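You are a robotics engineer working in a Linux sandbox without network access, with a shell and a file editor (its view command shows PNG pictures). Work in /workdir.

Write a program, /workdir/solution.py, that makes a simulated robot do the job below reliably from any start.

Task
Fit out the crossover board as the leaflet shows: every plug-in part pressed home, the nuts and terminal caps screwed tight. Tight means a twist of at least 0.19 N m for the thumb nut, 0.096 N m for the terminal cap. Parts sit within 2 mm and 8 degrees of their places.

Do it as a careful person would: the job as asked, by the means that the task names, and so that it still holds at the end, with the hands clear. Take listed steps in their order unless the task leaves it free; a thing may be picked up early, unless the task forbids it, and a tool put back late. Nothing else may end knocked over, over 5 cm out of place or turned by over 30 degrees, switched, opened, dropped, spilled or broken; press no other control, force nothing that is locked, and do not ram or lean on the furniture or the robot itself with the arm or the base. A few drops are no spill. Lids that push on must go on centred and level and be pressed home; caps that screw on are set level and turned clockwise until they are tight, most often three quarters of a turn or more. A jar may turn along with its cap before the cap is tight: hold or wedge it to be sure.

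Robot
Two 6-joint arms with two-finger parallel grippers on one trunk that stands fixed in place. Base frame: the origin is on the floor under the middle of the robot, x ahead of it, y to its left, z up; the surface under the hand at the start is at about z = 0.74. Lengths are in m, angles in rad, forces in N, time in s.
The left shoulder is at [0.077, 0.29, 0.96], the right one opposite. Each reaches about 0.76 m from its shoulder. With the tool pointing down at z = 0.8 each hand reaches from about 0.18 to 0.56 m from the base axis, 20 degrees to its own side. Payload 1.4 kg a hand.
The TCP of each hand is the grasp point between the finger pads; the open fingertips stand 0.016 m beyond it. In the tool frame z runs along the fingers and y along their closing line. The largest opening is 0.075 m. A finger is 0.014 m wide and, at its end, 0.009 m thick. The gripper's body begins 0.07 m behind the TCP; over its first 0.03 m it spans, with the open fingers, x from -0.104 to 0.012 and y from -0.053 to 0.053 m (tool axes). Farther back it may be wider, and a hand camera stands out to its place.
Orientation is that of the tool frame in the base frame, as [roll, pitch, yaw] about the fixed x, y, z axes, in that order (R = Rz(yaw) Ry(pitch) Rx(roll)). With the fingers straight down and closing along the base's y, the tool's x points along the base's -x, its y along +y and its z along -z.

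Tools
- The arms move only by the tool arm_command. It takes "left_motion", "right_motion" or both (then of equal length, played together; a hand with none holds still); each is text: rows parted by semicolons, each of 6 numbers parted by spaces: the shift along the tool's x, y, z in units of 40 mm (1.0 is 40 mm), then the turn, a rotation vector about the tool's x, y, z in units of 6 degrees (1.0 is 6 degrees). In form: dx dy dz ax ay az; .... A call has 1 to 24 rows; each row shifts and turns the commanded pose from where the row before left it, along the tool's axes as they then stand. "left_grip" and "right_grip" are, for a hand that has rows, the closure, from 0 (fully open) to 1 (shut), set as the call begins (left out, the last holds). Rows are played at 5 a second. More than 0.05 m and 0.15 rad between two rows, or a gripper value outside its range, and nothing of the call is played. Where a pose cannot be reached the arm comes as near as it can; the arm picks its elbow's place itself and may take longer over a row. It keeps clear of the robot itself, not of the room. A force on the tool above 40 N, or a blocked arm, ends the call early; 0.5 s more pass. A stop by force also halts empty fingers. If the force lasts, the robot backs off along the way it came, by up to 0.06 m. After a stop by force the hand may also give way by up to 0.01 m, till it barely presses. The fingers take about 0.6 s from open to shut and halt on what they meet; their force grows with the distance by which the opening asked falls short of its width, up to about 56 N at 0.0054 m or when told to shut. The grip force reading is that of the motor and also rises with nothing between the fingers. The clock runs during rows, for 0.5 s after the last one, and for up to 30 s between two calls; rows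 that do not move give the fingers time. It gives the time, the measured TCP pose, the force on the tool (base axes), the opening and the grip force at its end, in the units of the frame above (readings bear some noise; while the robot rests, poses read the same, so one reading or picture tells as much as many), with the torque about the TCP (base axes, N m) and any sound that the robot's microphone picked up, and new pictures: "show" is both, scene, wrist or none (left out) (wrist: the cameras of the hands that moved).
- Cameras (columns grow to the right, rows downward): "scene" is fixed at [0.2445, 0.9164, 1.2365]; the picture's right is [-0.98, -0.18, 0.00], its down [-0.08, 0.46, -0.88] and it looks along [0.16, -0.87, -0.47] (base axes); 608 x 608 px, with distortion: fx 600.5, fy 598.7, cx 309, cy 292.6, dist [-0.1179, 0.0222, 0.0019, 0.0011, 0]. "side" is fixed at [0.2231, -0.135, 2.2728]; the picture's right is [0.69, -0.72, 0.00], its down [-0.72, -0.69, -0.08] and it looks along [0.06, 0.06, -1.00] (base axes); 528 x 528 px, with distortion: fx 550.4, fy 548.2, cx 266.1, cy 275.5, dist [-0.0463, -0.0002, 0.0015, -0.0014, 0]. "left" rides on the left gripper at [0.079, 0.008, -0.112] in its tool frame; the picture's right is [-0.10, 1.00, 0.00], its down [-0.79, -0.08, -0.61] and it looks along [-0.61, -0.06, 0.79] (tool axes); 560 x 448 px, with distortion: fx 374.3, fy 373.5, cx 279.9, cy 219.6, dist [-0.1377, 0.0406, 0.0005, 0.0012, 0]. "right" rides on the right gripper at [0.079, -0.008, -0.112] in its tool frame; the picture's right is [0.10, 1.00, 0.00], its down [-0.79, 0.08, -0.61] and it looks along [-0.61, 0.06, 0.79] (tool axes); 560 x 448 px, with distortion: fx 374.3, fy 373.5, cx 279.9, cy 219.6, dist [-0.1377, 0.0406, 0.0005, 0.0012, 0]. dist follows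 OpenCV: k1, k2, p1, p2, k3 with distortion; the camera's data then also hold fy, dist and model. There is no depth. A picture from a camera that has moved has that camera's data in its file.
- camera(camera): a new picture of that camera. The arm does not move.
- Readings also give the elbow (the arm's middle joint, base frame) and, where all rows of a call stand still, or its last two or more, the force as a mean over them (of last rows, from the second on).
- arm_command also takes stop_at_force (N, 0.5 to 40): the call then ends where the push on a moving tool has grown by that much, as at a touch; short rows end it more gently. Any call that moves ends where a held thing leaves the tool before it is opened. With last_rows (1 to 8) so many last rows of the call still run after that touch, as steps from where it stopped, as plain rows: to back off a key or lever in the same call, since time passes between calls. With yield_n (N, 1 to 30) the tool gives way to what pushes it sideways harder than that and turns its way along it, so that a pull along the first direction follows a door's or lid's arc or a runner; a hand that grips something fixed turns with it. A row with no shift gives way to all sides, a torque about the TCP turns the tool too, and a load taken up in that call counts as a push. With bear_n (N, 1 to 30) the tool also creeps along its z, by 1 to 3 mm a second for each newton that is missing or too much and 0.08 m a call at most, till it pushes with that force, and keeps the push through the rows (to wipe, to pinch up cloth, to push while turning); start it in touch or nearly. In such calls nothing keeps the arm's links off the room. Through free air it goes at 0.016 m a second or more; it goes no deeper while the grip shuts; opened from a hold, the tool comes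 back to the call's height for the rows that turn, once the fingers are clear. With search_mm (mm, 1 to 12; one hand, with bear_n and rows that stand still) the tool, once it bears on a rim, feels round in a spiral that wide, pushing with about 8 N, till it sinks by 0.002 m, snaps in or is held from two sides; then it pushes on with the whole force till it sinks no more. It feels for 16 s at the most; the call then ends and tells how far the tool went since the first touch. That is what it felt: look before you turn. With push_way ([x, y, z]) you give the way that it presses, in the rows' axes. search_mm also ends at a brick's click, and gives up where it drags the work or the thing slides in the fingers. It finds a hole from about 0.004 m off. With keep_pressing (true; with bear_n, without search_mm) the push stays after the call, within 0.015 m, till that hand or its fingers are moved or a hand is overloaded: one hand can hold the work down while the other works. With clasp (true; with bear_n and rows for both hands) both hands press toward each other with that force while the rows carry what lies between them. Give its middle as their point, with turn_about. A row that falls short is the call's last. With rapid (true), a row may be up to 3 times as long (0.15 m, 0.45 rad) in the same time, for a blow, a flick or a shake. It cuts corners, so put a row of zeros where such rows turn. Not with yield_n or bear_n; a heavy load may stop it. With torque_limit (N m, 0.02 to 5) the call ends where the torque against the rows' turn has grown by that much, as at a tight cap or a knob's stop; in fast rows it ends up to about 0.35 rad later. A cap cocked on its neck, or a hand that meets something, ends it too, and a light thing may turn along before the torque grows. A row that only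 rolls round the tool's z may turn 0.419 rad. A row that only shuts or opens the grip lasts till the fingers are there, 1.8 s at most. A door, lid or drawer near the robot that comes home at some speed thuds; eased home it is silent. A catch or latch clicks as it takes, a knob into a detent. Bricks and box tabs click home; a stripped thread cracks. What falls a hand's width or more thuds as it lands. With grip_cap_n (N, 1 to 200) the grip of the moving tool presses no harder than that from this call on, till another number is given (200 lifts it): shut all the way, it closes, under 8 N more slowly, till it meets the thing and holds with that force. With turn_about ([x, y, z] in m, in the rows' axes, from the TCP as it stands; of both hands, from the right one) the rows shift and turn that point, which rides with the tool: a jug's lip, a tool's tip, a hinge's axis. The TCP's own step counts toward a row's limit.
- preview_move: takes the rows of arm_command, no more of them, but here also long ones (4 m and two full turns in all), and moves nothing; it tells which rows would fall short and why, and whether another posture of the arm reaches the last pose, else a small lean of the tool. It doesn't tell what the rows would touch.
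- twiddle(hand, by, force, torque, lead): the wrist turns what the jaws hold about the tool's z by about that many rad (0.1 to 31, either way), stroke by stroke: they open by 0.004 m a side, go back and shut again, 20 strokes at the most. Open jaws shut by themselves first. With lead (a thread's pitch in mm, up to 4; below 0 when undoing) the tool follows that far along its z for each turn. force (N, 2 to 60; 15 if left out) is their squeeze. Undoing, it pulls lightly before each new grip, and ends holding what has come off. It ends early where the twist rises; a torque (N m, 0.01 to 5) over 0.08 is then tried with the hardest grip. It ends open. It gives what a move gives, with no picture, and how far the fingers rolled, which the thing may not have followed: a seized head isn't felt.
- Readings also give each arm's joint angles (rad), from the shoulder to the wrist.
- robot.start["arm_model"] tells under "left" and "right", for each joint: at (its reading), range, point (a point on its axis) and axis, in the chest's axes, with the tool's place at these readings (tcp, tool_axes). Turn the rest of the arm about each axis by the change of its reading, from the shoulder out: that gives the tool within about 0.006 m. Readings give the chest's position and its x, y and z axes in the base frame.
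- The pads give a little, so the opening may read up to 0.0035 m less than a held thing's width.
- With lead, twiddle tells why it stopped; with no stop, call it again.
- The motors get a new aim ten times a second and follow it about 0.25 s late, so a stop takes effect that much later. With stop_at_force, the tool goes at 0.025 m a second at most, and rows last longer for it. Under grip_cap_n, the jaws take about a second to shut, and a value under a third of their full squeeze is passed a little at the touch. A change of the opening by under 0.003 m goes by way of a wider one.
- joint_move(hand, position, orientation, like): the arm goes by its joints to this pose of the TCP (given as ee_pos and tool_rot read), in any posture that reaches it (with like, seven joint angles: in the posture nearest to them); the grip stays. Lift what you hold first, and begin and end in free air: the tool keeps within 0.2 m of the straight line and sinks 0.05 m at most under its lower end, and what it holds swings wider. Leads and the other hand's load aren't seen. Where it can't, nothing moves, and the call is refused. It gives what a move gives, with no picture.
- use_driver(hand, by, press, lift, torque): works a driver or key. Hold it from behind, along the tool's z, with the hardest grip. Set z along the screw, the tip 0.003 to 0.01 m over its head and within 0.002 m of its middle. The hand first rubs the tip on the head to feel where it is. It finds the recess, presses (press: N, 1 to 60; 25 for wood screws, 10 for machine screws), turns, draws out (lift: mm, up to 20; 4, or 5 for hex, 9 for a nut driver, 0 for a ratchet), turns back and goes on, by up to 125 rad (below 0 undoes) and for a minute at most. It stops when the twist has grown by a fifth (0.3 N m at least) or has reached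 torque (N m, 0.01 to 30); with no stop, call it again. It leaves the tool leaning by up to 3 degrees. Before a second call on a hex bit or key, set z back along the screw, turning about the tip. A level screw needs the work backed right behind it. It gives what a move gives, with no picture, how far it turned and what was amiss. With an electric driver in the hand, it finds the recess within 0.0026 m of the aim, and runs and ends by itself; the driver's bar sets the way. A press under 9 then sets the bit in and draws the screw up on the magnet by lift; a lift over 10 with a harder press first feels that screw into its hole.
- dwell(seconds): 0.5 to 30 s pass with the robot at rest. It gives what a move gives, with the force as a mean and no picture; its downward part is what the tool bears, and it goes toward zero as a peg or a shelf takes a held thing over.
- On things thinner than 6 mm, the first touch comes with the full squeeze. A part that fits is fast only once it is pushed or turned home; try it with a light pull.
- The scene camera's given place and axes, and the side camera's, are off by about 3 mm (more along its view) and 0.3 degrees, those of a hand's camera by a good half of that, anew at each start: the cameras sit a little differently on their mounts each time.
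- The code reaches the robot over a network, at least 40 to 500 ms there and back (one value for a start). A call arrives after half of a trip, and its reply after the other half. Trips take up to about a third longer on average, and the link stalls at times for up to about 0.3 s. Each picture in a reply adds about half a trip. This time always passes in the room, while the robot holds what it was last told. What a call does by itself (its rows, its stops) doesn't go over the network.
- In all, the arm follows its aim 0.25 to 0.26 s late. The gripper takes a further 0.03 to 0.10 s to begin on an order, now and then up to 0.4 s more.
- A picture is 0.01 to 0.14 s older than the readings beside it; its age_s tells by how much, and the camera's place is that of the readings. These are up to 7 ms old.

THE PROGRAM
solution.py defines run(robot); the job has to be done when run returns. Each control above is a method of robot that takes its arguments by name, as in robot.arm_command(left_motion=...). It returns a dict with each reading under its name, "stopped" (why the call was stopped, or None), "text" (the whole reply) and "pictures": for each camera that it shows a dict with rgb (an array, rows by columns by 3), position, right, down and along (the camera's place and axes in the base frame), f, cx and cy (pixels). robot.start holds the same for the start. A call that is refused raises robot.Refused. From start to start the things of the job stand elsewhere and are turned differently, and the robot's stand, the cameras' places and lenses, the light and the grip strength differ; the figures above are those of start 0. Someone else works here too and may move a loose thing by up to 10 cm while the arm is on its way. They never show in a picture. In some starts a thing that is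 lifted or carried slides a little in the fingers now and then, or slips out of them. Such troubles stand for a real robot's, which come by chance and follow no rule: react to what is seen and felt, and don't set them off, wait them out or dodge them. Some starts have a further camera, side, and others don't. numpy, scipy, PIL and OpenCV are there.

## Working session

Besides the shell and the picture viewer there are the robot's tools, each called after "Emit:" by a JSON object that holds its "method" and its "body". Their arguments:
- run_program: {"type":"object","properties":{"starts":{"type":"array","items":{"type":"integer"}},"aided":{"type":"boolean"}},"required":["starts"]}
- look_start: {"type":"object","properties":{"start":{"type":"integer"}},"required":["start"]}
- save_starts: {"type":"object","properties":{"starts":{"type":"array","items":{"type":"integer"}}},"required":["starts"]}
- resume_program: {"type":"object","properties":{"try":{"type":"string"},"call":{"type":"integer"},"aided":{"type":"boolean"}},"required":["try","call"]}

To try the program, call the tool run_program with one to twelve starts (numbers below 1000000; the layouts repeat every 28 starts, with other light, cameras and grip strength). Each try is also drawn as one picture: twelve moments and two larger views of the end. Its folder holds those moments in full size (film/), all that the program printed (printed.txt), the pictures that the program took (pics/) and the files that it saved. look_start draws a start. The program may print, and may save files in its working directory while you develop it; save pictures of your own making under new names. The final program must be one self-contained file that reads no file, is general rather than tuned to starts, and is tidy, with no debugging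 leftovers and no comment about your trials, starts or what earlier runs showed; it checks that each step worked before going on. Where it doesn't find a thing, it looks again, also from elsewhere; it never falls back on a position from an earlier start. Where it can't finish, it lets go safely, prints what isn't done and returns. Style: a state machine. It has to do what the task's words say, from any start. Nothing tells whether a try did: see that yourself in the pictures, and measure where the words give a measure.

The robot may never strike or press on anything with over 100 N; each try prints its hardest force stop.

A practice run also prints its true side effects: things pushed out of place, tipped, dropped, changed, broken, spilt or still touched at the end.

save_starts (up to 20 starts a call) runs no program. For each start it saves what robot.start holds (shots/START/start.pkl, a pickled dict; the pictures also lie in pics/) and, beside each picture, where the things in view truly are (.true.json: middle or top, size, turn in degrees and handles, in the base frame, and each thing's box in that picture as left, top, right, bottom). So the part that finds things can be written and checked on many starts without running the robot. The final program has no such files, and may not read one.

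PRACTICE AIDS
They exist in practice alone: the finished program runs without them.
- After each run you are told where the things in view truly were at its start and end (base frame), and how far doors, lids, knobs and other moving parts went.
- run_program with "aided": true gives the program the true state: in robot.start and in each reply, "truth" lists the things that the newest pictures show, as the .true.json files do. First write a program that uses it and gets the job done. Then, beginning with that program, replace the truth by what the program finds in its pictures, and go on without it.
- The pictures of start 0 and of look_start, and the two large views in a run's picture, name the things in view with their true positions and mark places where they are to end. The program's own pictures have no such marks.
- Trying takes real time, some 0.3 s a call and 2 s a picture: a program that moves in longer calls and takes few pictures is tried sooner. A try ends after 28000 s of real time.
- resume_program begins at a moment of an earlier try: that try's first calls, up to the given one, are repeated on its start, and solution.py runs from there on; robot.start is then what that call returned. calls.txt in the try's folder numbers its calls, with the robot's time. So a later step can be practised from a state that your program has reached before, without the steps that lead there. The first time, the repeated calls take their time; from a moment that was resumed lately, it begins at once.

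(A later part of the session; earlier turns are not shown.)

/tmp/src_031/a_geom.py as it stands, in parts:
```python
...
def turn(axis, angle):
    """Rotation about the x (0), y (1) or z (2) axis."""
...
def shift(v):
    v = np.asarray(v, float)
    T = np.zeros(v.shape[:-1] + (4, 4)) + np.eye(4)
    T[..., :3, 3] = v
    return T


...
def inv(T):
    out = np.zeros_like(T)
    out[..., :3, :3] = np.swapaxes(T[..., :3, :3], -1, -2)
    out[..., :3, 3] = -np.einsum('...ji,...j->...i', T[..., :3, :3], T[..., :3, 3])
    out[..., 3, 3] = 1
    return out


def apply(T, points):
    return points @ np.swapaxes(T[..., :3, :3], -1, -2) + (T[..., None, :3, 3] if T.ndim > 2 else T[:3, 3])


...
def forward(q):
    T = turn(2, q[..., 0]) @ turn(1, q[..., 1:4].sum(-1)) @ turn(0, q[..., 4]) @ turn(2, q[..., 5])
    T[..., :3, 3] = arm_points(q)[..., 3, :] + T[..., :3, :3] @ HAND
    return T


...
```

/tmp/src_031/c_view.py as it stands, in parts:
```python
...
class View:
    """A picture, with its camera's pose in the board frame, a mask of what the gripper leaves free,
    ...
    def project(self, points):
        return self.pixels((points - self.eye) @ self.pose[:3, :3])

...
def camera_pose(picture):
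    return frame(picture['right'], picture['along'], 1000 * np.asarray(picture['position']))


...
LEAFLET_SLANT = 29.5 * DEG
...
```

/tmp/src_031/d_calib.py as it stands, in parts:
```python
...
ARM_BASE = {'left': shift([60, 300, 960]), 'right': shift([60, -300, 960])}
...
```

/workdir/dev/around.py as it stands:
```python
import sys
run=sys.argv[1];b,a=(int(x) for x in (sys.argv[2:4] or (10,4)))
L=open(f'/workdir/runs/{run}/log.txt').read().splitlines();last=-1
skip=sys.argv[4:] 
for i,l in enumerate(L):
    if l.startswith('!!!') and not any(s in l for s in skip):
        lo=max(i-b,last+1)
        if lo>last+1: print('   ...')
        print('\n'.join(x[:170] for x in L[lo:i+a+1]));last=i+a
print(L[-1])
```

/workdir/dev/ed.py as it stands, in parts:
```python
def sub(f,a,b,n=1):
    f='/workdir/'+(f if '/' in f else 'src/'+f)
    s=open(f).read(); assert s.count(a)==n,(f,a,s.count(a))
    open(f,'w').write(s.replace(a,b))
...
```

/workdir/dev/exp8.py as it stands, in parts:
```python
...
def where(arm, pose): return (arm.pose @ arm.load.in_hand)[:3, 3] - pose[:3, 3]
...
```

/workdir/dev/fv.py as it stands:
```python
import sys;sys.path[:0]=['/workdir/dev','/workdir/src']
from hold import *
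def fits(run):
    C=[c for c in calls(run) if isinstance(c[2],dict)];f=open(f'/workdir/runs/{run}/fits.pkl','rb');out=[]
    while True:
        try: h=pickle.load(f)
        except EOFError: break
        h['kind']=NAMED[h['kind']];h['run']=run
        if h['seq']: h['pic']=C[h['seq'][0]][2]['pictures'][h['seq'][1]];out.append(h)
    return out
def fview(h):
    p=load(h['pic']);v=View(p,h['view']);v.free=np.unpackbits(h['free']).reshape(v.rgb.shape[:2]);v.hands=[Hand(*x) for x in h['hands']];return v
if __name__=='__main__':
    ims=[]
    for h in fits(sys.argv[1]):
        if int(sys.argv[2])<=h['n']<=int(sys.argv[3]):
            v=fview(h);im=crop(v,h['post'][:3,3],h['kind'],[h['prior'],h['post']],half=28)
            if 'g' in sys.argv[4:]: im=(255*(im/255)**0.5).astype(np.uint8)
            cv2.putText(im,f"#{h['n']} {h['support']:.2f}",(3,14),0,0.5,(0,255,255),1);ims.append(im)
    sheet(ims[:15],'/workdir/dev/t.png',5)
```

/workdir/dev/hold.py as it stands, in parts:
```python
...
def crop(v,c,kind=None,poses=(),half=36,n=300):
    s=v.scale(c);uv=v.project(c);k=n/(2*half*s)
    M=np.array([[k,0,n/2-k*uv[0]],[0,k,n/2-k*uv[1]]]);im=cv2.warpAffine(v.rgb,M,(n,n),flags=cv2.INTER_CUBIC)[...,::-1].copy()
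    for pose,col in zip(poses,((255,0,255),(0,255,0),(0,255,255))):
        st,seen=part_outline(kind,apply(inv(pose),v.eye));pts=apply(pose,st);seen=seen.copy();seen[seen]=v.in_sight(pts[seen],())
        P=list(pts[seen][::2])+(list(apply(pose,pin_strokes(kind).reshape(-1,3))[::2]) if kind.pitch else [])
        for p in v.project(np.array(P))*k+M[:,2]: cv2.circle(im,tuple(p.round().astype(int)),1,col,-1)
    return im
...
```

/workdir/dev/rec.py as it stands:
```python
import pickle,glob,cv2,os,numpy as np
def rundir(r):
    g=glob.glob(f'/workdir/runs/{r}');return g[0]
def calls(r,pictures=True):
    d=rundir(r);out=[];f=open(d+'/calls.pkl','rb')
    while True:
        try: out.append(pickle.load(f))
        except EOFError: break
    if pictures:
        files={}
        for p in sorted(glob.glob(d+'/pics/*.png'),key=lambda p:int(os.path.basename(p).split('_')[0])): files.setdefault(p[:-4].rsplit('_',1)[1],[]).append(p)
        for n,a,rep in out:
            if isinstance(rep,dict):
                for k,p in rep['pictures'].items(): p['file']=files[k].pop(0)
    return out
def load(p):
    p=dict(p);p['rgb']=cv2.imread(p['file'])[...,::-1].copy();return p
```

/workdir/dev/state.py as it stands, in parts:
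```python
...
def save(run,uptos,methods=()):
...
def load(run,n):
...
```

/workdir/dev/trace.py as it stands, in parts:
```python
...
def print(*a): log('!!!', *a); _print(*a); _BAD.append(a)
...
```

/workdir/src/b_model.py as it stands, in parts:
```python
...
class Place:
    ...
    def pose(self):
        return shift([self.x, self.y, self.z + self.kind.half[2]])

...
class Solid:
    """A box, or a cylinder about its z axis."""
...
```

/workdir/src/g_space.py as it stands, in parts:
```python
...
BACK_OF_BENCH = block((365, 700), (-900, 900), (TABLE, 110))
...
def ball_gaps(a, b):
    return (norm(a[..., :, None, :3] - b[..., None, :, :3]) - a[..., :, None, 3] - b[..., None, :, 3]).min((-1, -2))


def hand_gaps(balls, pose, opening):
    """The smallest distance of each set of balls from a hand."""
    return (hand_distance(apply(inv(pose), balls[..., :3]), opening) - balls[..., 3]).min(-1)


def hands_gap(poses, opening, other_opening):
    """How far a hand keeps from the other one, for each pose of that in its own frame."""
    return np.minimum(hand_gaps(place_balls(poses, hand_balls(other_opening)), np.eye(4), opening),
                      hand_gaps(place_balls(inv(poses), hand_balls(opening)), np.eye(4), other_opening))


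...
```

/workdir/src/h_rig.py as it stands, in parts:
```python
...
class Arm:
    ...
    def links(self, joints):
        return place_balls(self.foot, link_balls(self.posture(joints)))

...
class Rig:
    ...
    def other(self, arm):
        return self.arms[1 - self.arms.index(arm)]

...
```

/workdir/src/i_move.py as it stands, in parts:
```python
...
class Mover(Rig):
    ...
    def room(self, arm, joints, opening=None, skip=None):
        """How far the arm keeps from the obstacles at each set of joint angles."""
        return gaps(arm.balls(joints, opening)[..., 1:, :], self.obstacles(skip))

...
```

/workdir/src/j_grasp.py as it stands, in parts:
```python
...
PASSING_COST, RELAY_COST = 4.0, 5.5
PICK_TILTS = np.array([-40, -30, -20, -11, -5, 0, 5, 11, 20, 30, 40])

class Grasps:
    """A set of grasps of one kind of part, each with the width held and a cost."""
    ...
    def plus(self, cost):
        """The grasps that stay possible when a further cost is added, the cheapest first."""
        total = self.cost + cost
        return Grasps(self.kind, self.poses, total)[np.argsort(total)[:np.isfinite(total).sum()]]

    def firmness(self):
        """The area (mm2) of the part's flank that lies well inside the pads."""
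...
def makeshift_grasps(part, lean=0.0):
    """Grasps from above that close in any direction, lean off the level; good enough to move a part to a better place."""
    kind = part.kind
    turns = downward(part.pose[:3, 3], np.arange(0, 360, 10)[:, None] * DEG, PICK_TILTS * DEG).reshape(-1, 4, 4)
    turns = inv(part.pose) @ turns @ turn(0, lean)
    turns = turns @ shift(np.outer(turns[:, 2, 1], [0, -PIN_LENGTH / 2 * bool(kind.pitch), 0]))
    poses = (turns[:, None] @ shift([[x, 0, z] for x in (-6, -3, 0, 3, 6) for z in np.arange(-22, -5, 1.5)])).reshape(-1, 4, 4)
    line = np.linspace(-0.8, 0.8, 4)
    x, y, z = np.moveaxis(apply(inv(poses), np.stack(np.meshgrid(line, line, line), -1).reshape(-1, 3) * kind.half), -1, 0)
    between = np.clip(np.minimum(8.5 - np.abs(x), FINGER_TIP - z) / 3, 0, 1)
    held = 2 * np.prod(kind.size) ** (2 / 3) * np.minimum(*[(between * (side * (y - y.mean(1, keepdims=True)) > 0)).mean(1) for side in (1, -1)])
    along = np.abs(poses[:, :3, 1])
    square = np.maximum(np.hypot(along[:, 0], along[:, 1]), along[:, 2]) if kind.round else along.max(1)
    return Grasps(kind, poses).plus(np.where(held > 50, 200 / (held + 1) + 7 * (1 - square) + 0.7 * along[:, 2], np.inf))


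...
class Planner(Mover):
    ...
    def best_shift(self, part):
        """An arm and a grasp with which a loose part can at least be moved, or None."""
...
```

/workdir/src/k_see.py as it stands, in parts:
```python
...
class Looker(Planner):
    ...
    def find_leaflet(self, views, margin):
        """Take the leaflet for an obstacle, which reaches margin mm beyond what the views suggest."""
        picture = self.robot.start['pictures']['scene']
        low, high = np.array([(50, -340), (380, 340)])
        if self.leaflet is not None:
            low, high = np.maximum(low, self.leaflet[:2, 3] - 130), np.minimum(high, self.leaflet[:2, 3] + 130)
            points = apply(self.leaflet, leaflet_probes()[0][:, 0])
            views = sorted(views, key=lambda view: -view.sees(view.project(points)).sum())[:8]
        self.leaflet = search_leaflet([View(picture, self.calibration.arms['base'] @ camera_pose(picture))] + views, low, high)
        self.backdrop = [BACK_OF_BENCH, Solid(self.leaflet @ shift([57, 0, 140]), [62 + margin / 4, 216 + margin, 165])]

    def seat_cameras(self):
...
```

View /workdir/dev/t.png

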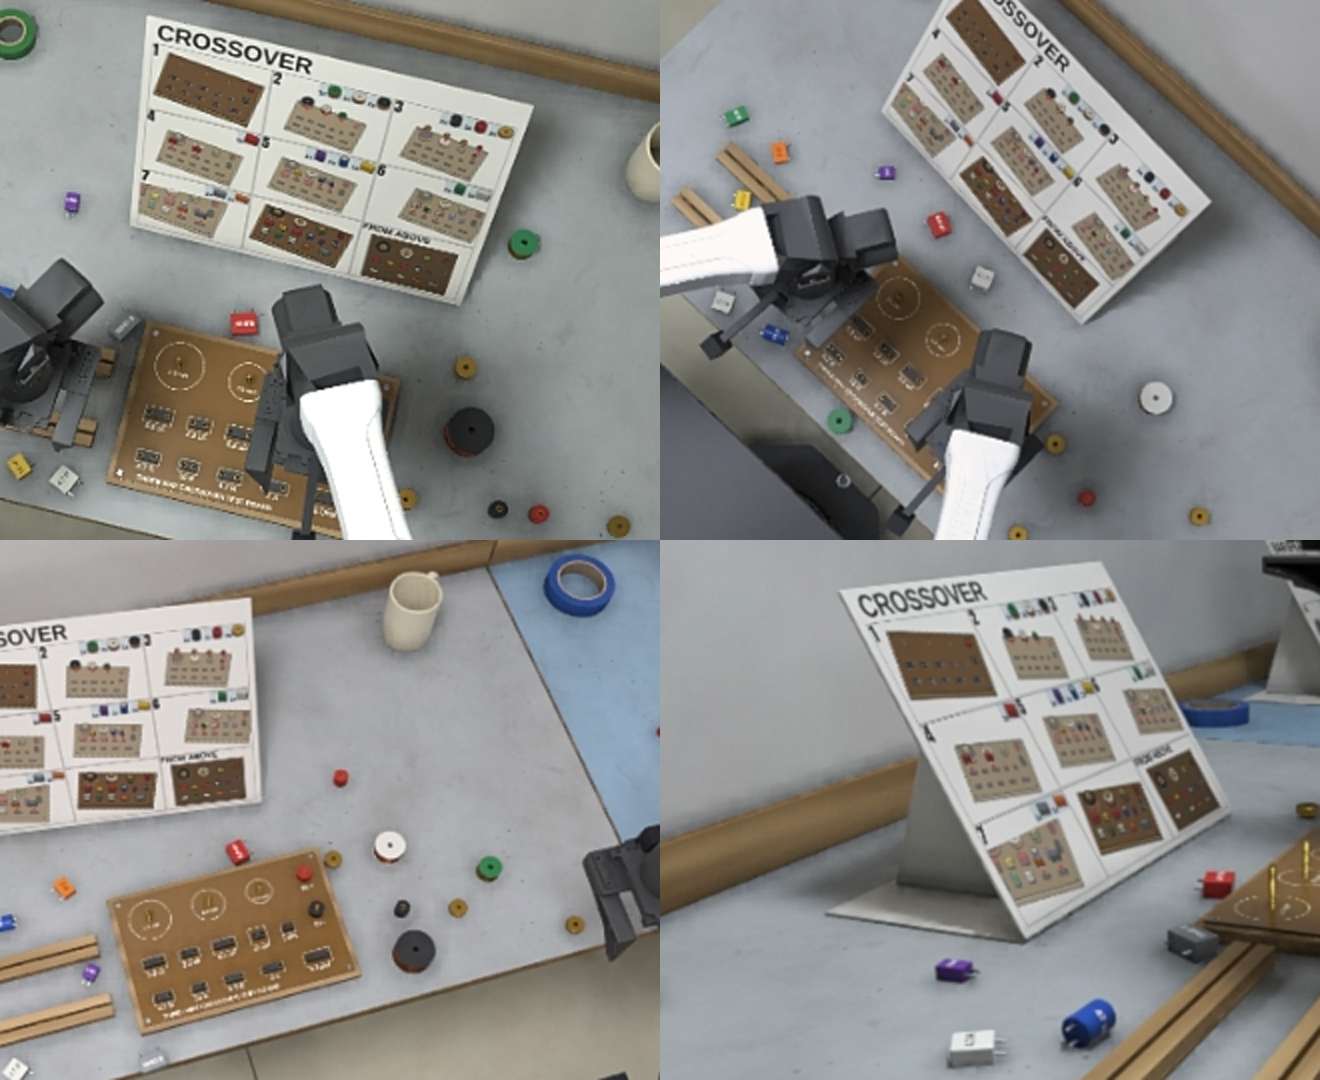

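```bash
cd /workdir && python - <<'E'
import sys;sys.path[:0]=['dev']
from ed import *
sub('k_see.py','''        self.backdrop = [BACK_OF_BENCH, Solid(self.leaflet @ shift([57, 0, 140]), [62 + margin / 4, 216 + margin, 165])]
''','''        sheet = Solid(self.leaflet @ shift([8, 0, 140]), [13 + margin / 4, 216 + margin, 165])
        prop = Solid(self.leaflet @ shift([57, 0, 140]), [62 + margin / 4, 165 + 1.6 * margin, 165])
        foot = Solid(self.leaflet @ turn(1, -LEAFLET_SLANT) @ shift([75, 0, 0]), [75, 216 + margin, 3])
        self.backdrop = [BACK_OF_BENCH, sheet, prop, foot]
''')
sub('j_grasp.py','PICK_TILTS = np.array([-40, -30, -20, -11, -5, 0, 5, 11, 20, 30, 40])','PICK_TILTS = np.array([-48, -40, -30, -20, -11, -5, 0, 5, 11, 20, 30, 40, 48])')
sub('j_grasp.py','''    return Grasps(kind, poses).plus(np.where(held > 50, 200 / (held + 1) + 7 * (1 - square) + 0.7 * along[:, 2], np.inf))
''','''    grasps = Grasps(kind, poses)
    held *= (grasps.firmness() > 40) | (along[:, 2] > 0.7) | (not kind.round)
    return grasps.plus(np.where(held > 50, 200 / (held + 1) + 7 * (1 - square) + 0.7 * along[:, 2], np.inf))
''')
E
cat > dev/t110.py <<'E'
import sys;sys.path[:0]=['/workdir/dev','/workdir/src']
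import state,numpy as np
from n_main import *
np.set_printoptions(precision=2,suppress=True,linewidth=200)
m=state.load('033_start6','94best_shift');part=m.args[0];arm=m.arms[1];p0=part.pose.copy();self=m;margin=0
sheet = Solid(self.leaflet @ shift([8, 0, 140]), [13 + margin / 4, 216 + margin, 165])
prop = Solid(self.leaflet @ shift([57, 0, 140]), [62 + margin / 4, 165 + 1.6 * margin, 165])
foot = Solid(self.leaflet @ turn(1, -LEAFLET_SLANT) @ shift([75, 0, 0]), [75, 216 + margin, 3])
self.backdrop = [BACK_OF_BENCH, sheet, prop, foot]
for dx,dy in ((-7,0),(0,0),(0,5),(10,0),(20,0),(30,-14)):
    part.pose=shift([dx,dy,0])@p0
    s=m.best_shift(part)
    print(dx,dy,s and (s[1][:3,2],s[1][:3,3],Grasps(part.kind,s[1][None]).firmness()))
pic=m.robot.start['pictures']['scene'];v=View(pic,m.calibration.arms['base']@camera_pose(pic));im=cv2.resize(v.rgb,None,fx=2,fy=2)
for s,c in zip((sheet,prop,foot),((255,0,0),(0,255,0),(0,0,255))):
    for a in product((-1,1),repeat=3):
        for k in range(3):
            if a[k]<0:
                b=list(a);b[k]=1;uv=2*v.project(apply(s.pose,np.linspace(a,b,20)*s.half))
                cv2.polylines(im,[uv.astype(np.int32)],False,c,1)
cv2.imwrite('/workdir/dev/t.png',im[250:900,:800,::-1])
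E
python dev/t110.py; python dev/around.py 033_start6 9 5 missed | head -70; python dev/around.py 033_start2 5 2;python dev/around.py 033_start8 8 3; python dev/around.py 033_start9 6 6
```

```text
-7 0 (array([ 0.72,  0.2 , -0.66]), array([-9.53, -3.27, 12.79]), array([67.98]))
0 0 (array([ 0.72,  0.2 , -0.66]), array([-9.53, -3.27, 12.79]), array([67.98]))
0 5 (array([ 0.72,  0.2 , -0.66]), array([-9.53, -3.27, 12.79]), array([67.98]))
10 0 (array([ 0.72,  0.2 , -0.66]), array([-10.61,  -3.57,  13.78]), array([45.8]))
20 0 None
30 -14 None
   ...
    refit #715 0.73 [-0.2, -0.3, 0.2, 0.5, -0.8, 0.6]
      top [4.0, 0.0, -2.0, -1.8]
    examined [-0.1, -0.0, -0.2, 0.0, -0.0, -0.0]
#715 t1862 cpu73 DECIDE 
    pass closing [-1.0, 0.0, 0.0] z [0.0, 0.21, -0.98] at [-0.0, -3.2, 15.0]
    refit #720 0.73 [1.2, 0.3, 2.2, -0.1, -2.8, -0.0]
      hold 0.45 MOVED UNSTEADY [1.2, 0.3, 2.2, -0.1, -2.8, -0.0] TRUE [-1.0, -0.0, 1.7] yaw -0 tilt 52 vs 51
    refit #720 0.74 [-1.2, 1.4, 1.0, 0.2, 0.3, 0.0]
    #723 [] stopped in row 2 (right hand): the arm was blocked; the commanded pose is now the measured one
!!! DECIDE: a move was stopped in row 2 (right hand): the arm was blocked; the commanded pose is now the measured one
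#723 t1884 cpu74 RECOVER 
#725 t1887 cpu74 EXAMINE 
    refit #728 0.83 [0.2, 0.0, 0.3, 0.1, 3.6, -0.0]
      hold 0.75   [0.1, -0.0, 0.2, 0.0, -0.1, -0.0] TRUE [-0.8, 1.2, 2.0] yaw -0 tilt 64 vs 63
    refit #728 0.74 [0.3, -0.8, 0.8, 0.4, 3.8, 0.1]
   ...
    refit #730 0.72 [-1.8, -1.4, 2.1, -0.2, -1.0, -0.0]
      top [1.5, 0.0, -1.8, -1.6]
    examined [0.1, -0.3, 0.4, 0.1, 3.8, -0.0]
#730 t1897 cpu74 DECIDE 
    pass closing [-1.0, 0.0, 0.0] z [0.0, 0.21, -0.98] at [-0.0, -3.2, 15.0]
    refit #731 0.79 [0.0, 0.2, -0.0, -0.0, 0.0, -0.0]
      hold 0.79   [-0.0, 0.1, -0.0, -0.0, 0.0, -0.0] TRUE [-0.9, 0.2, 1.5] yaw -0 tilt 59 vs 61
    refit #731 0.7 [-2.6, 1.1, 1.1, 0.2, -0.0, -0.3]
    #734 [] stopped in row 2 (right hand): the arm was blocked; the commanded pose is now the measured one
!!! DECIDE: a move was stopped in row 2 (right hand): the arm was blocked; the commanded pose is now the measured one
#734 t1905 cpu75 RECOVER 
    #736 [] stopped in row 6 (right hand): the arm was blocked; the commanded pose is now the measured one
!!! RECOVER: a move was stopped in row 6 (right hand): the arm was blocked; the commanded pose is now the measured one
#736 t1909 cpu75 RECOVER 
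#737 t1910 cpu75 EXAMINE 
    refit #741 0.83 [-0.4, -0.2, -0.2, 0.1, -4.7, -0.0]
      hold 0.74   [-0.1, -0.2, -0.2, 0.0, -0.1, 0.0] TRUE [-0.6, 0.9, 1.6] yaw 0 tilt 102 vs 102
    refit #741 0.84 [-0.5, -1.0, 0.1, 0.1, -1.9, 0.4]
   ...
    refit #884 0.73 [-0.1, 0.2, -0.7, 0.3, -0.3, -0.2]
      top [4.0, -2.0]
    examined [-0.1, -0.1, -0.2, 0.0, -0.1, 0.0]
#884 t2193 cpu82 DECIDE 
    pass closing [1.0, 0.0, 0.0] z [0.0, -0.21, -0.98] at [0.0, 2.5, 11.7]
    refit #886 0.77 [0.1, -0.1, 0.1, 0.3, 1.1, -0.1]
      hold 0.73   [0.1, -0.1, 0.1, 0.0, 0.2, -0.0] TRUE [-0.2, 0.3, 2.2] yaw -1 tilt 58 vs 59
    refit #886 0.7 [-2.5, 0.6, -0.5, 0.1, -0.2, -0.0]
    #890 [] stopped in row 2 (right hand): the arm was blocked; the commanded pose is now the measured one
!!! DECIDE: a move was stopped in row 2 (right hand): the arm was blocked; the commanded pose is now the measured one
#890 t2210 cpu82 RECOVER 
#892 t2213 cpu82 EXAMINE 
    refit #897 0.77 [0.7, -0.2, -0.3, 0.2, 1.3, -0.1]
      hold 0.68   [0.1, -0.2, 0.0, 0.0, 0.2, -0.0] TRUE [-1.9, 0.7, 1.7] yaw -0 tilt 96 vs 96
    refit #897 0.7 [0.7, -2.5, 1.5, 0.2, -0.1, -0.2]
   ...
    stock 26 [('thumb ', [-11.0, -451.0], 2.5)]
#1274 t3140 cpu124 LOCATE small coil
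#1274 t3140 cpu124 SEARCH small coil
    stock 26 [('thumb ', [-10.0, -451.0], 2.3)]
#1309 t3231 cpu129 LOCATE small coil
#1309 t3231 cpu129 SEARCH small coil
    stock 26 [('thumb ', [-11.0, -451.0], 2.2)]
#1342 t3315 cpu134 REVIEW 
#1342 t3315 cpu134 FINISH 
!!! Not done: the small coil at x = 55 mm, y = -55 mm on the board
!!! Not done: the thumb nut at x = 55 mm, y = -55 mm on the board
end 1345 3323.0 134.047896608 341 MB

end 1345 3323.0 134.047896608 341 MB
   ...
#471 t1318 cpu29 LOCATE film capacitor
    measure film capacitor 2 True [126.0, -43.4, -11.5] up [-1.0, -0.0, 0.0] score 1.59  oriented
#474 t1324 cpu29 PICK 
    pick right closing [0.0, -0.05, 1.0] z [0.77, -0.64, -0.04] at [-13.1, 7.2, -3.6] down -0.77
    refit #475 0.51 [0.2, 1.5, -5.7, -1.5, -0.1, -0.0]
!!! PICK: the film capacitor is not where it was
#475 t1330 cpu30 RECOVER 
#476 t1332 cpu30 LOCATE film capacitor
   ...
    measure film capacitor 2 True [124.7, -42.5, -6.6] up [-1.0, -0.01, -0.0] score 1.58  
    measure film capacitor 3 True [124.9, -42.6, -6.8] up [-1.0, -0.0, -0.0] score 1.5  
#515 t1396 cpu32 PICK 
    pick right closing [-0.0, -0.22, 0.97] z [0.77, -0.63, -0.14] at [-8.8, 8.1, -2.2] down -0.77
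    refit #516 0.53 [0.1, 0.3, -0.9, 0.7, 0.0, 0.0]
!!! PICK: the film capacitor is not where it was
#516 t1402 cpu33 RECOVER 
#517 t1403 cpu33 LOCATE film capacitor
    measure film capacitor 2 True [125.5, -43.5, -7.6] up [-1.0, -0.01, -0.01] score 1.7  oriented
#519 t1409 cpu34 PICK 
    pick right closing [-0.01, -0.05, 1.0] z [0.77, -0.64, -0.03] at [-9.6, 4.3, -3.8] down -0.77
    refit #520 0.24 [-0.0, 0.4, -5.3, -1.1, -0.0, -0.0]
!!! PICK: the film capacitor is not where it was
#520 t1415 cpu34 RECOVER 
#521 t1416 cpu34 LOCATE film capacitor
end 940 2173.8 107.432621924 341 MB
   ...
    seen box ca True 1 0.74 0.74 [0.0, -0.3, -0.2] h 0.0 TRUE [-0.4, 0.3, 0.7] yaw -0 tilt 1 vs 0
#517 t1463 cpu29 LOCATE can capacitor
    measure can capacitor 2 True [82.4, 317.0, -6.0] up [0.56, 0.83, 0.01] score 1.64  
#520 t1470 cpu29 PICK 
    pick left closing [-0.83, 0.56, -0.0] z [-0.56, -0.83, 0.08] at [7.6, 11.2, 1.9] down -1.0
    refit #522 0.73 [0.4, -0.2, -0.1, 0.3, 0.3, 0.0]
    settle #528 [1.3, 0.6, -7.7]
    settle #533 [1.5, 0.6, -7.7]
!!! PICK: the fingers have met something
#533 t1500 cpu36 RECOVER 
#535 t1504 cpu36 LOCATE can capacitor
    measure can capacitor 2 True [81.4, 316.5, -7.3] up [0.03, 1.0, 0.0] score 1.55  
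end 830 2114.3 67.720611508 340 MB
   ...
#127 t274 cpu17 LOCATE thumb nut
      top [10.9, 0.0, 0.0]
    measure thumb nut 2 True [-130.3, 74.8, -10.1] up [0.01, -0.01, 1.0] score 1.23  oriented
#130 t281 cpu17 PICK 
    pick left closing [0.0, 1.0, -0.0] z [-0.09, 0.0, -1.0] at [1.4, -0.0, 15.4] down -1.0
    refit #131 0.27 [4.4, 3.1, 0.2, -0.0, 0.0, -0.0]
!!! PICK: the thumb nut is not where it was
#131 t284 cpu18 RECOVER 
#132 t286 cpu18 LOCATE thumb nut
      top [10.0, 0.0, 0.0]
    measure thumb nut 2 True [168.9, 43.1, -12.1] up [0.0, -0.0, 1.0] score 1.73  oriented
#135 t293 cpu18 PICK 
    pick left closing [-0.97, 0.26, 0.0] z [-0.0, -0.0, -1.0] at [0.0, 0.0, 14.5] down -1.0
end 816 1973.0 84.717201682 430 MB
```

View /workdir/dev/t.png

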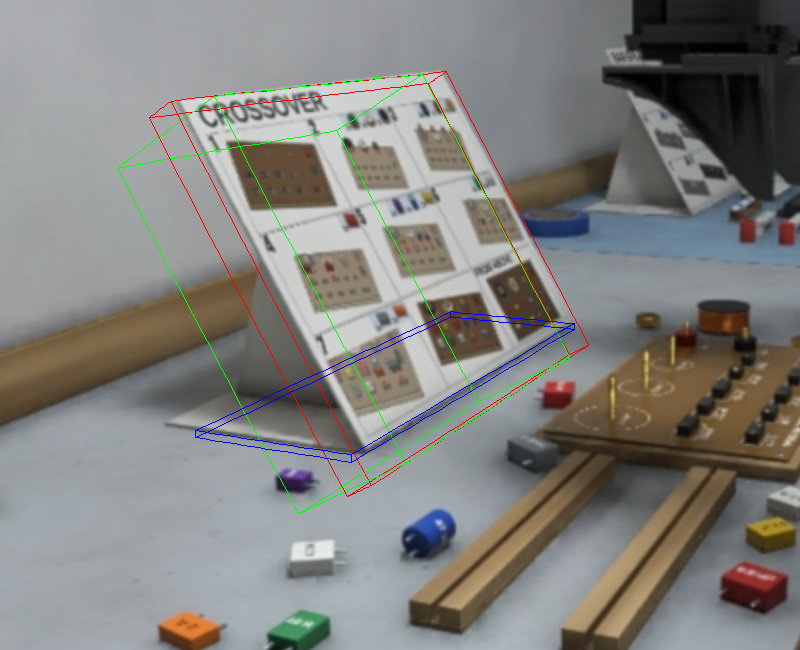

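```bash
cd /workdir && sed -i 's/shift(\[75, 0, 0\]), \[75, 216 + margin, 3\]/shift([95, 0, 0]), [95, 212 + margin, 3]/' src/k_see.py && cat > dev/fv2.py <<'E'
import sys;sys.path[:0]=['/workdir/dev','/workdir/src']
from fv import *
ims=[]
for a in sys.argv[1:]:
    run,ns=a.split(':');ns=[int(x) for x in ns.split(',')]
    for h in fits(run):
        if h['n'] in ns:
            v=fview(h);im=crop(v,h['post'][:3,3],h['kind'],[h['prior'],h['post']],half=32)
            cv2.putText(im,f"{run[4:]} #{h['n']} {h['support']:.2f}",(3,14),0,0.5,(0,255,255),1);ims.append(im)
sheet(ims[:15],'/workdir/dev/t.png',5)
E
python dev/fv2.py 033_start2:475,516,520,524,525,526 033_start8:522 033_start9:131 033_start6:720,886; grep -n "film" runs/033_start2/log.txt | cut -c1-200 | head -20; grep -n "thumb" runs/033_start9/log.txt | cut -c1-400 | head -5; cat dev/hold.py
```

```text
4:    stock 37 [('small ', [1.0, -390.0], 2.5), ('thumb ', [-114.0, -477.0], 2.5), ('film c', [126.0, -44.0], 2.4), ('thumb ', [77.0, -175.0], 2.4), ('link p', [4.0, 203.0], 2.4), ('can ca', [109.0, 3
241:#471 t1318 cpu29 LOCATE film capacitor
242:    measure film capacitor 2 True [126.0, -43.4, -11.5] up [-1.0, -0.0, 0.0] score 1.59  oriented
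246:!!! PICK: the film capacitor is not where it was
248:#476 t1332 cpu30 LOCATE film capacitor
249:    measure film capacitor 2 True [-99.9, 535.5, -9.4] up [-1.0, -0.0, 0.01] score 1.61  oriented
274:    seen film c True 1 0.67 0.81 [0.1, -0.9, -0.1] h 0.0 TRUE [-0.1, -0.7, 0.9] yaw -0 tilt 1 vs 0
275:#511 t1388 cpu31 LOCATE film capacitor
276:    measure film capacitor 2 True [124.7, -42.5, -6.6] up [-1.0, -0.01, -0.0] score 1.58  
277:    measure film capacitor 3 True [124.9, -42.6, -6.8] up [-1.0, -0.0, -0.0] score 1.5  
281:!!! PICK: the film capacitor is not where it was
283:#517 t1403 cpu33 LOCATE film capacitor
284:    measure film capacitor 2 True [125.5, -43.5, -7.6] up [-1.0, -0.01, -0.01] score 1.7  oriented
288:!!! PICK: the film capacitor is not where it was
290:#521 t1416 cpu34 LOCATE film capacitor
291:    measure film capacitor 2 True [125.6, -43.3, -8.4] up [-1.0, -0.01, -0.0] score 1.66  oriented
305:#543 t1463 cpu41 LOCATE film capacitor
306:    measure film capacitor 2 True [29.3, -210.4, -8.8] up [-1.0, -0.0, 0.0] score 1.65  oriented
331:    seen film c True 1 0.65 0.94 [0.5, 0.2, -0.9] h 0.0 TRUE [-0.1, 0.2, 0.8] yaw -0 tilt 1 vs 0
633:    seen film c True 2 0.69 0.96 [0.0, -0.4, 0.3] h 0.0 TRUE [-0.1, -0.7, 0.9] yaw -0 tilt 1 vs 0
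3:    stock 37 [('small ', [185.0, -278.0], 2.5), ('tweete', [77.0, 254.0], 2.5), ('thumb ', [-50.0, -473.0], 2.5), ('thumb ', [168.0, 43.0], 2.5), ('film c', [-124.0, 246.0], 2.4), ('power ', [162.0, 362.0], 2.4), ('link p', [111.0, 526.0], 2.4), ('box ca', [137.0, 233.0], 2.3), ('film c', [-95.0, 290.0], 2.3), ('can ca', [-18.0, 221.0], 2.3), ('red te', [-46.0, -409.0], 2.2), ('thumb ', [-37.0, 
60:#114 t245 cpu15 LOCATE thumb nut
62:    measure thumb nut 2 True [-50.5, -472.1, -7.4] up [0.0, 0.01, 1.0] score 1.66  oriented
74:#127 t274 cpu17 LOCATE thumb nut
76:    measure thumb nut 2 True [-130.3, 74.8, -10.1] up [0.01, -0.01, 1.0] score 1.23  oriented
import sys;sys.path[:0]=['/workdir/dev','/workdir/src']
from rec import calls,load
from n_main import *
import pickle
np.set_printoptions(precision=1,suppress=True,linewidth=200)
NAMED={k.name:k for k in KINDS}
def holds(run,kinds=None):
    C=calls(run);C=[c for c in C if isinstance(c[2],dict)];f=open(f'/workdir/runs/{run}/holds.pkl','rb');out=[]
    while True:
        try: h=pickle.load(f)
        except EOFError: break
        h['kind']=NAMED[h['kind']];h['run']=run
        if kinds and h['kind'] not in kinds: continue
        h['pic']=C[h['seq'][0]][2]['pictures'][h['seq'][1]];out.append(h)
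    return out,C
def view_of(h):
    v=View(load(h['pic']),h['view']);v.free=hand_mask(v,h['mount'],h['opening']+2);v.hands=[Hand(*x) for x in h['hands']];return v
def crop(v,c,kind=None,poses=(),half=36,n=300):
    s=v.scale(c);uv=v.project(c);k=n/(2*half*s)
    M=np.array([[k,0,n/2-k*uv[0]],[0,k,n/2-k*uv[1]]]);im=cv2.warpAffine(v.rgb,M,(n,n),flags=cv2.INTER_CUBIC)[...,::-1].copy()
    for pose,col in zip(poses,((255,0,255),(0,255,0),(0,255,255))):
        st,seen=part_outline(kind,apply(inv(pose),v.eye));pts=apply(pose,st);seen=seen.copy();seen[seen]=v.in_sight(pts[seen],())
        P=list(pts[seen][::2])+(list(apply(pose,pin_strokes(kind).reshape(-1,3))[::2]) if kind.pitch else [])
        for p in v.project(np.array(P))*k+M[:,2]: cv2.circle(im,tuple(p.round().astype(int)),1,col,-1)
    return im
def sheet(ims,name,cols=4):
    ims=ims+[0*ims[0]]*(-len(ims)%cols)
    cv2.imwrite(name,np.vstack([np.hstack(ims[i:i+cols]) for i in range(0,len(ims),cols)]))
if __name__=='__main__':
    ims=[]
    for run in sys.argv[2:]:
        for h in holds(run,[k for k in KINDS if sys.argv[1] in k.name])[0]:
            v=view_of(h);P=h['tool']@h['post'];im=crop(v,P[:3,3],h['kind'],[P]);cv2.putText(im,f"{run[9:]} #{h['n']} {h['support']:.2f}",(3,14),0,0.5,(0,255,255),1);ims.append(im)
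    sheet(ims[:20],'/workdir/dev/t.png',5)
```

View /workdir/dev/t.png

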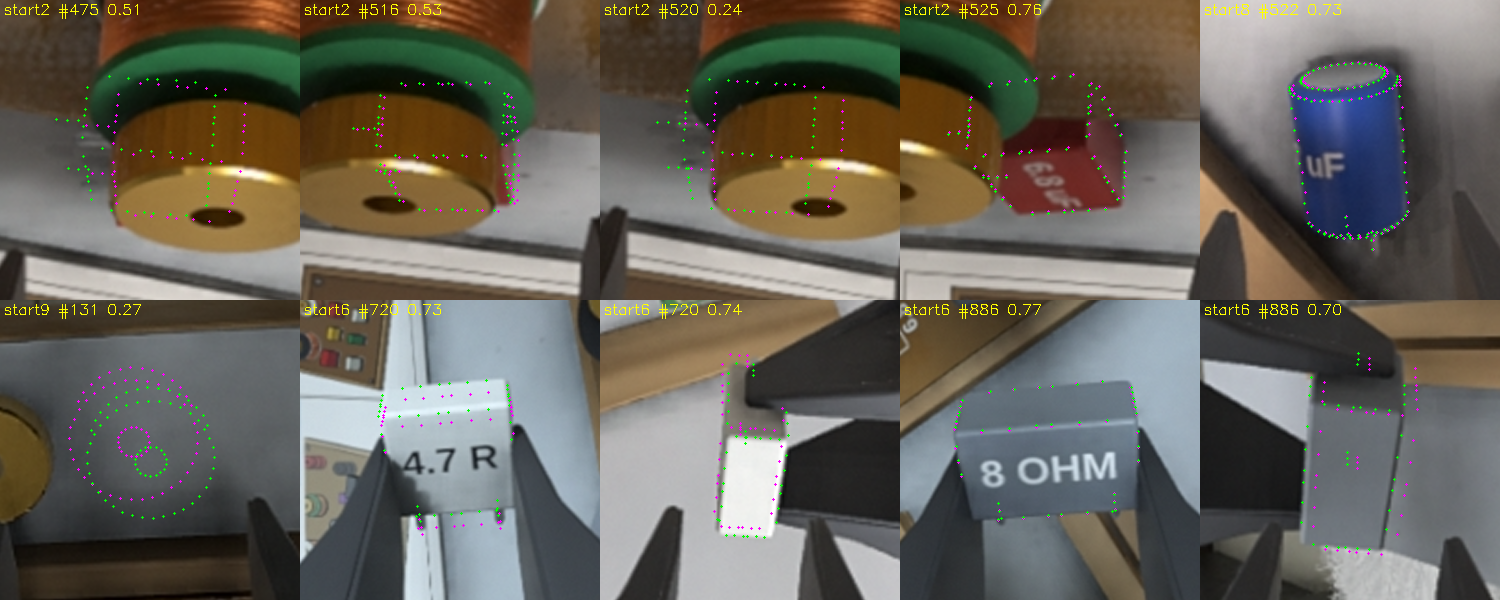

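```bash
cd /workdir && cat > dev/t111.py <<'E'
import sys;sys.path[:0]=['/workdir/dev','/workdir/src']
import state,numpy as np
from n_main import *
from rec import calls
np.set_printoptions(precision=1,suppress=True,linewidth=220)
run=sys.argv[1];ns=[n for r in sys.argv[2:] for n in range(int(r.split('-')[0]),int(r.split('-')[1])+1)]
state.save(run,ns)
C=[c for c in calls(run) if isinstance(c[2],dict)]
for n in ns:
    try: m=state.load(run,n)
    except FileNotFoundError: continue
    print(n,C[n][0],{k:(v if not isinstance(v,str) else len(v.split(';'))) for k,v in C[n][1].items() if k not in('position','like','orientation')},C[n][2]['stopped'])
    a,b=m.arms
    for arm in m.arms:
        o=m.other(arm)
        print('    ',arm.side,'tcp',arm.pose[:3,3],'slack',arm.slack*1e3,'F',arm.force,'op',round(arm.opening),'J',arm.joints*57.3,'room',round(m.room(arm,arm.joints)),'links-hand',round(hand_gaps(o.links(o.joints),arm.pose,arm.opening)))
    print('     hands',hands_gap(inv(a.pose)@b.pose,a.opening,b.opening).round(1),'read hands',hands_gap(inv(ARM_BASE['left']@forward(a.joints))@ARM_BASE['right']@forward(b.joints),a.opening,b.opening).round(1),'links',ball_gaps(a.links(a.joints),b.links(b.joints)).round())
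E
python dev/t111.py 033_start6 720-725 731-737 886-891 | grep -v saved
```

```text
PICK: the fingers have missed the small coil
DECIDE: a move was stopped in row 2 (right hand): the arm was blocked; the commanded pose is now the measured one
DECIDE: a move was stopped in row 2 (right hand): the arm was blocked; the commanded pose is now the measured one
RECOVER: a move was stopped in row 6 (right hand): the arm was blocked; the commanded pose is now the measured one
DECIDE: a move was stopped in row 2 (right hand): the arm was blocked; the commanded pose is now the measured one
720 camera {'camera': 1} None
     left tcp [ 40.03 219.77 154.  ] slack [-2.64  8.41  1.6  -4.78 -2.35 -6.03] F [-0.6  0.7  0.3] op 24 J [  0.68  23.85 127.42 -10.09  57.03 -87.72] room 30 links-hand 115
     right tcp [  4.7  176.2  174.65] slack [  -3.23   89.96 -103.49   40.11   32.34   -5.45] F [1.  0.6 0.7] op 21 J [ 55.59  15.89 118.65 -27.4   18.53  39.9 ] room 30 links-hand 142
     hands 32.8 read hands 37.0 links 200.0
721 arm_command {'show': 1, 'right_motion': 4} None
     left tcp [ 39.93 219.77 153.9 ] slack [-2.64  8.38  1.06 -4.22 -2.36 -6.04] F [0.  0.5 1. ] op 24 J [  0.68  23.85 127.45 -10.12  57.03 -87.72] room 30 links-hand 94
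     right tcp [ 20.71 187.55 168.  ] slack [ 4.98 12.65 -7.14 -1.17  5.7   2.54] F [ 0.8 -1.   0.6] op 21 J [ 55.43  20.51 113.   -25.05  20.31  39.79] room 30 links-hand 133
     hands 13.6 read hands 32.3 links 182.0
722 arm_command {'show': 1, 'right_motion': 2} None
     left tcp [ 39.93 219.77 153.8 ] slack [-2.64  8.08  0.97 -3.82 -2.36 -6.04] F [-0.4  0.5  0.4] op 24 J [  0.68  23.87 127.46 -10.15  57.03 -87.72] room 30 links-hand 92
     right tcp [ 19.92 188.66 165.99] slack [ 3.42 -1.02 -7.83  4.97  3.09  3.47] F [ 0.4 -1.5 -0.1] op 21 J [ 55.65  20.85 112.83 -24.99  20.58  39.81] room 30 links-hand 133
     hands 11.7 read hands 31.7 links 180.0
723 arm_command {'show': 1, 'right_motion': 2} stopped in row 2 (right hand): the arm was blocked; the commanded pose is now the measured one
     left tcp [ 40.03 220.07 154.11] slack [-3.51  8.68  2.03 -6.53 -2.9  -7.29] F [-2.   0.4 -0.1] op 24 J [  0.73  23.84 127.4   -9.99  57.06 -87.65] room 30 links-hand 92
     right tcp [ 19.73 188.9  166.54] slack [0. 0. 0. 0. 0. 0.] F [ 0.6  0.7 -0.4] op 21 J [ 55.73  20.81 112.65 -24.68  20.74  39.86] room 30 links-hand 133
     hands 11.9 read hands 31.4 links 180.0
724 dwell {'seconds': 0.6} None
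     left tcp [ 40.03 220.07 154.01] slack [-3.51  8.38  1.94 -6.14 -2.9  -7.29] F [-0.04  0.21 -0.19] op 24 J [  0.73  23.85 127.4  -10.01  57.06 -87.65] room 30 links-hand 92
     right tcp [ 19.84 188.94 166.48] slack [  31.94 -141.51  106.35   44.18   31.45   20.25] F [ 0.06 -0.27 -0.07] op 21 J [ 55.69  20.82 112.71 -24.84  20.61  39.82] room 30 links-hand 133
     hands 11.9 read hands 31.4 links 180.0
725 arm_command {'show': 1, 'right_motion': 5} None
     left tcp [ 39.89 220.44 154.22] slack [-3.51  8.07  1.85 -5.74 -2.9  -7.29] F [-0.7  0.4 -0.3] op 24 J [  0.73  23.87 127.41 -10.04  57.06 -87.65] room 30 links-hand 121
     right tcp [ -6.11 170.71 183.21] slack [ 1.5  -9.94  4.88 10.02  4.64  4.7 ] F [ 1.   1.5 -0.4] op 21 J [ 57.43  13.28 118.53 -22.88  22.15  40.71] room 30 links-hand 148
     hands 46.5 read hands 36.5 links 198.0
731 arm_command {'show': 1, 'right_grip': 0.7200000000001598, 'left_motion': 10, 'right_motion': 10} None
     left tcp [-19.35 210.88 120.61] slack [-4.61 -5.35  9.21 -9.35 -4.74 -5.89] F [ 0.7 -0.2 -0.1] op 24 J [ -6.59  30.39 104.43  46.82  39.41 -53.08] room 30 links-hand 99
     right tcp [-69.37 175.34 132.8 ] slack [-40.67  78.88 -73.18 -29.49 -26.35 -28.67] F [-0.6 -0.3  0.6] op 21 J [ 68.95  17.03 135.2  -41.87  40.    82.22] room 22 links-hand 146
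     hands 35.1 read hands 43.4 links 190.0
732 arm_command {'show': 1, 'right_motion': 4} None
     left tcp [-19.45 210.88 120.61] slack [-4.58 -5.02  8.68 -9.12 -4.74 -5.85] F [ 0.3  1.  -0.2] op 24 J [ -6.6   30.37 104.46  46.8   39.41 -53.09] room 30 links-hand 78
     right tcp [-51.57 187.37 129.04] slack [-4.75 14.33 -1.8  -8.2  -2.79 -4.32] F [-1.  -1.1  0.8] op 21 J [ 66.71  20.94 131.48 -43.45  38.5   80.72] room 28 links-hand 131
     hands 14.9 read hands 34.1 links 177.0
733 arm_command {'show': 1, 'right_motion': 2} None
     left tcp [-19.45 210.88 120.61] slack [-4.58 -5.02  8.68 -9.12 -4.74 -5.85] F [1.1 1.2 0.2] op 24 J [ -6.6   30.37 104.46  46.8   39.41 -53.09] room 30 links-hand 77
     right tcp [-51.38 187.61 127.15] slack [-7.03 -1.33  0.99 -0.51 -4.21 -7.8 ] F [0.2 0.5 3. ] op 21 J [ 66.68  21.34 131.53 -43.9   38.44  80.82] room 26 links-hand 132
     hands 13.6 read hands 35.5 links 178.0
734 arm_command {'show': 1, 'right_motion': 2} stopped in row 2 (right hand): the arm was blocked; the commanded pose is now the measured one
     left tcp [-19.45 211.18 120.42] slack [-5.42 -5.36  8.3  -9.4  -4.33 -4.4 ] F [-0.8  0.7  0.3] op 24 J [ -6.55  30.39 104.48  46.82  39.39 -53.17] room 30 links-hand 77
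     right tcp [-50.75 186.93 126.25] slack [0. 0. 0. 0. 0. 0.] F [-0.3  0.7  0.2] op 21 J [ 66.58  21.4  131.54 -43.84  38.45  80.78] room 26 links-hand 132
     hands 13.4 read hands 36.1 links 178.0
735 dwell {'seconds': 0.6} None
     left tcp [-19.45 211.18 120.52] slack [-5.26 -5.18  8.75 -9.8  -4.15 -6.09] F [-0.3   0.05 -0.25] op 24 J [ -6.56  30.38 104.46  46.84  39.38 -53.07] room 30 links-hand 77
     right tcp [-50.75 186.93 126.25] slack [  74.3  -131.89   90.69   71.54   64.7    48.84] F [-0.19  0.32  0.11] op 21 J [ 66.58  21.4  131.54 -43.84  38.45  80.78] room 26 links-hand 132
     hands 13.4 read hands 36.1 links 178.0
736 arm_command {'show': 1, 'right_motion': 6} stopped in row 6 (right hand): the arm was blocked; the commanded pose is now the measured one
     left tcp [-19.36 211.27 120.41] slack [-5.73 -4.49  7.19 -7.66 -4.19 -4.1 ] F [-0.6 -0.2 -0.4] op 24 J [ -6.53  30.34 104.55  46.72  39.38 -53.19] room 30 links-hand 111
     right tcp [-80.05 169.95 140.46] slack [0. 0. 0. 0. 0. 0.] F [ 0.  -0.8 -0.6] op 21 J [ 70.59  14.04 136.56 -39.61  41.79  83.37] room 28 links-hand 152
     hands 49.3 read hands 44.4 links 193.0
737 dwell {'seconds': 0.6} None
     left tcp [-19.13 211.22 120.5 ] slack [-5.73 -4.49  7.19 -7.66 -4.19 -4.1 ] F [ 0.19 -0.1  -0.17] op 24 J [ -6.53  30.34 104.55  46.72  39.38 -53.19] room 30 links-hand 112
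     right tcp [-80.14 169.95 140.46] slack [-0.29  0.12 -0.12 -0.09 -0.27 -0.14] F [ 0.12 -0.21 -0.16] op 21 J [ 70.6   14.03 136.56 -39.61  41.81  83.38] room 28 links-hand 152
     hands 49.5 read hands 44.4 links 193.0
886 arm_command {'show': 1, 'right_grip': 0.6400000000002399, 'left_motion': 12, 'right_motion': 12} None
     left tcp [-62.11 221.29 121.68] slack [-3.85  8.57  5.01 -5.36  8.38  0.  ] F [-0.1  1.3  0. ] op 35 J [ -7.01  21.44 115.65  47.55  33.22 -67.91] room 30 links-hand 87
     right tcp [-82.89 168.69 145.94] slack [ -6.72  99.6  -73.76 -32.82   1.47   7.53] F [ 0.  -1.3  0.4] op 28 J [ 65.53  10.36 138.51 -36.56  -2.32 -93.44] room 30 links-hand 136
     hands 36.1 read hands 31.2 links 199.0
887 arm_command {'show': 1, 'right_motion': 4} None
     left tcp [-62.31 221.29 121.69] slack [-3.44  7.8   6.28 -7.81  9.1  -0.73] F [-0.4 -0.7  0.7] op 35 J [ -7.03  21.48 115.57  47.69  33.18 -67.87] room 30 links-hand 66
     right tcp [-73.94 186.74 136.67] slack [  9.93  67.1  -46.82 -25.14   7.3    5.27] F [-0.9 -0.8 -0.2] op 28 J [ 65.13  15.7  134.51 -38.12  -2.4  -93.27] room 30 links-hand 124
     hands 15.1 read hands 25.7 links 182.0
888 arm_command {'show': 1, 'right_motion': 5} None
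     left tcp [-62.31 221.2  121.59] slack [-3.14  7.6   6.11 -7.23  9.08 -0.36] F [0.3 0.  0.2] op 35 J [ -7.05  21.49 115.58  47.66  33.18 -67.89] room 30 links-hand 53
     right tcp [-69.79 197.48 128.49] slack [ -4.56  35.45 -27.96 -13.66 -11.55  -2.78] F [ 0.2 -0.4  0.7] op 28 J [ 65.75  19.15 132.15 -39.23  -1.75 -93.07] room 30 links-hand 119
     hands 8.2 read hands 16.7 links 172.0
889 arm_command {'show': 1, 'right_motion': 4} None
     left tcp [-62.4  221.19 121.59] slack [-3.43  7.34  5.86 -7.37  8.19 -0.8 ] F [-0.1  0.   0.4] op 35 J [ -7.03  21.51 115.6   47.66  33.23 -67.86] room 30 links-hand 46
     right tcp [-66.2  203.19 125.47] slack [ 5.74  7.47  1.58 -5.64  4.47  2.83] F [-0.8 -1.6 -0.1] op 28 J [ 65.46  20.82 130.87 -39.89  -2.36 -93.11] room 30 links-hand 116
     hands 6.6 read hands 9.5 links 167.0
890 arm_command {'show': 1, 'right_motion': 2} stopped in row 2 (right hand): the arm was blocked; the commanded pose is now the measured one
     left tcp [-62.31 221.59 121.7 ] slack [-4.45  8.32  5.52 -7.58  9.11 -0.74] F [ 0.3  0.4 -0.6] op 35 J [ -6.97  21.45 115.62  47.68  33.18 -67.86] room 30 links-hand 47
     right tcp [-67.38 203.04 124.75] slack [0. 0. 0. 0. 0. 0.] F [ 0.6  0.6 -1. ] op 28 J [ 65.63  20.82 131.01 -39.93  -2.15 -93.16] room 30 links-hand 117
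     hands 7.8 read hands 10.0 links 168.0
891 dwell {'seconds': 0.6} None
     left tcp [-62.31 221.59 121.6 ] slack [-4.45  8.11  5.36 -7.2   9.11 -0.74] F [-0.02 -0.01 -0.33] op 35 J [ -6.97  21.46 115.63  47.66  33.18 -67.86] room 30 links-hand 47
     right tcp [-67.48 202.95 124.66] slack [ -15.41 -164.    112.57   55.65  -12.95  -10.39] F [-0.19 -0.1  -0.17] op 28 J [ 65.64  20.82 131.05 -39.96  -2.15 -93.15] room 30 links-hand 117
     hands 7.8 read hands 10.1 links 168.0
```

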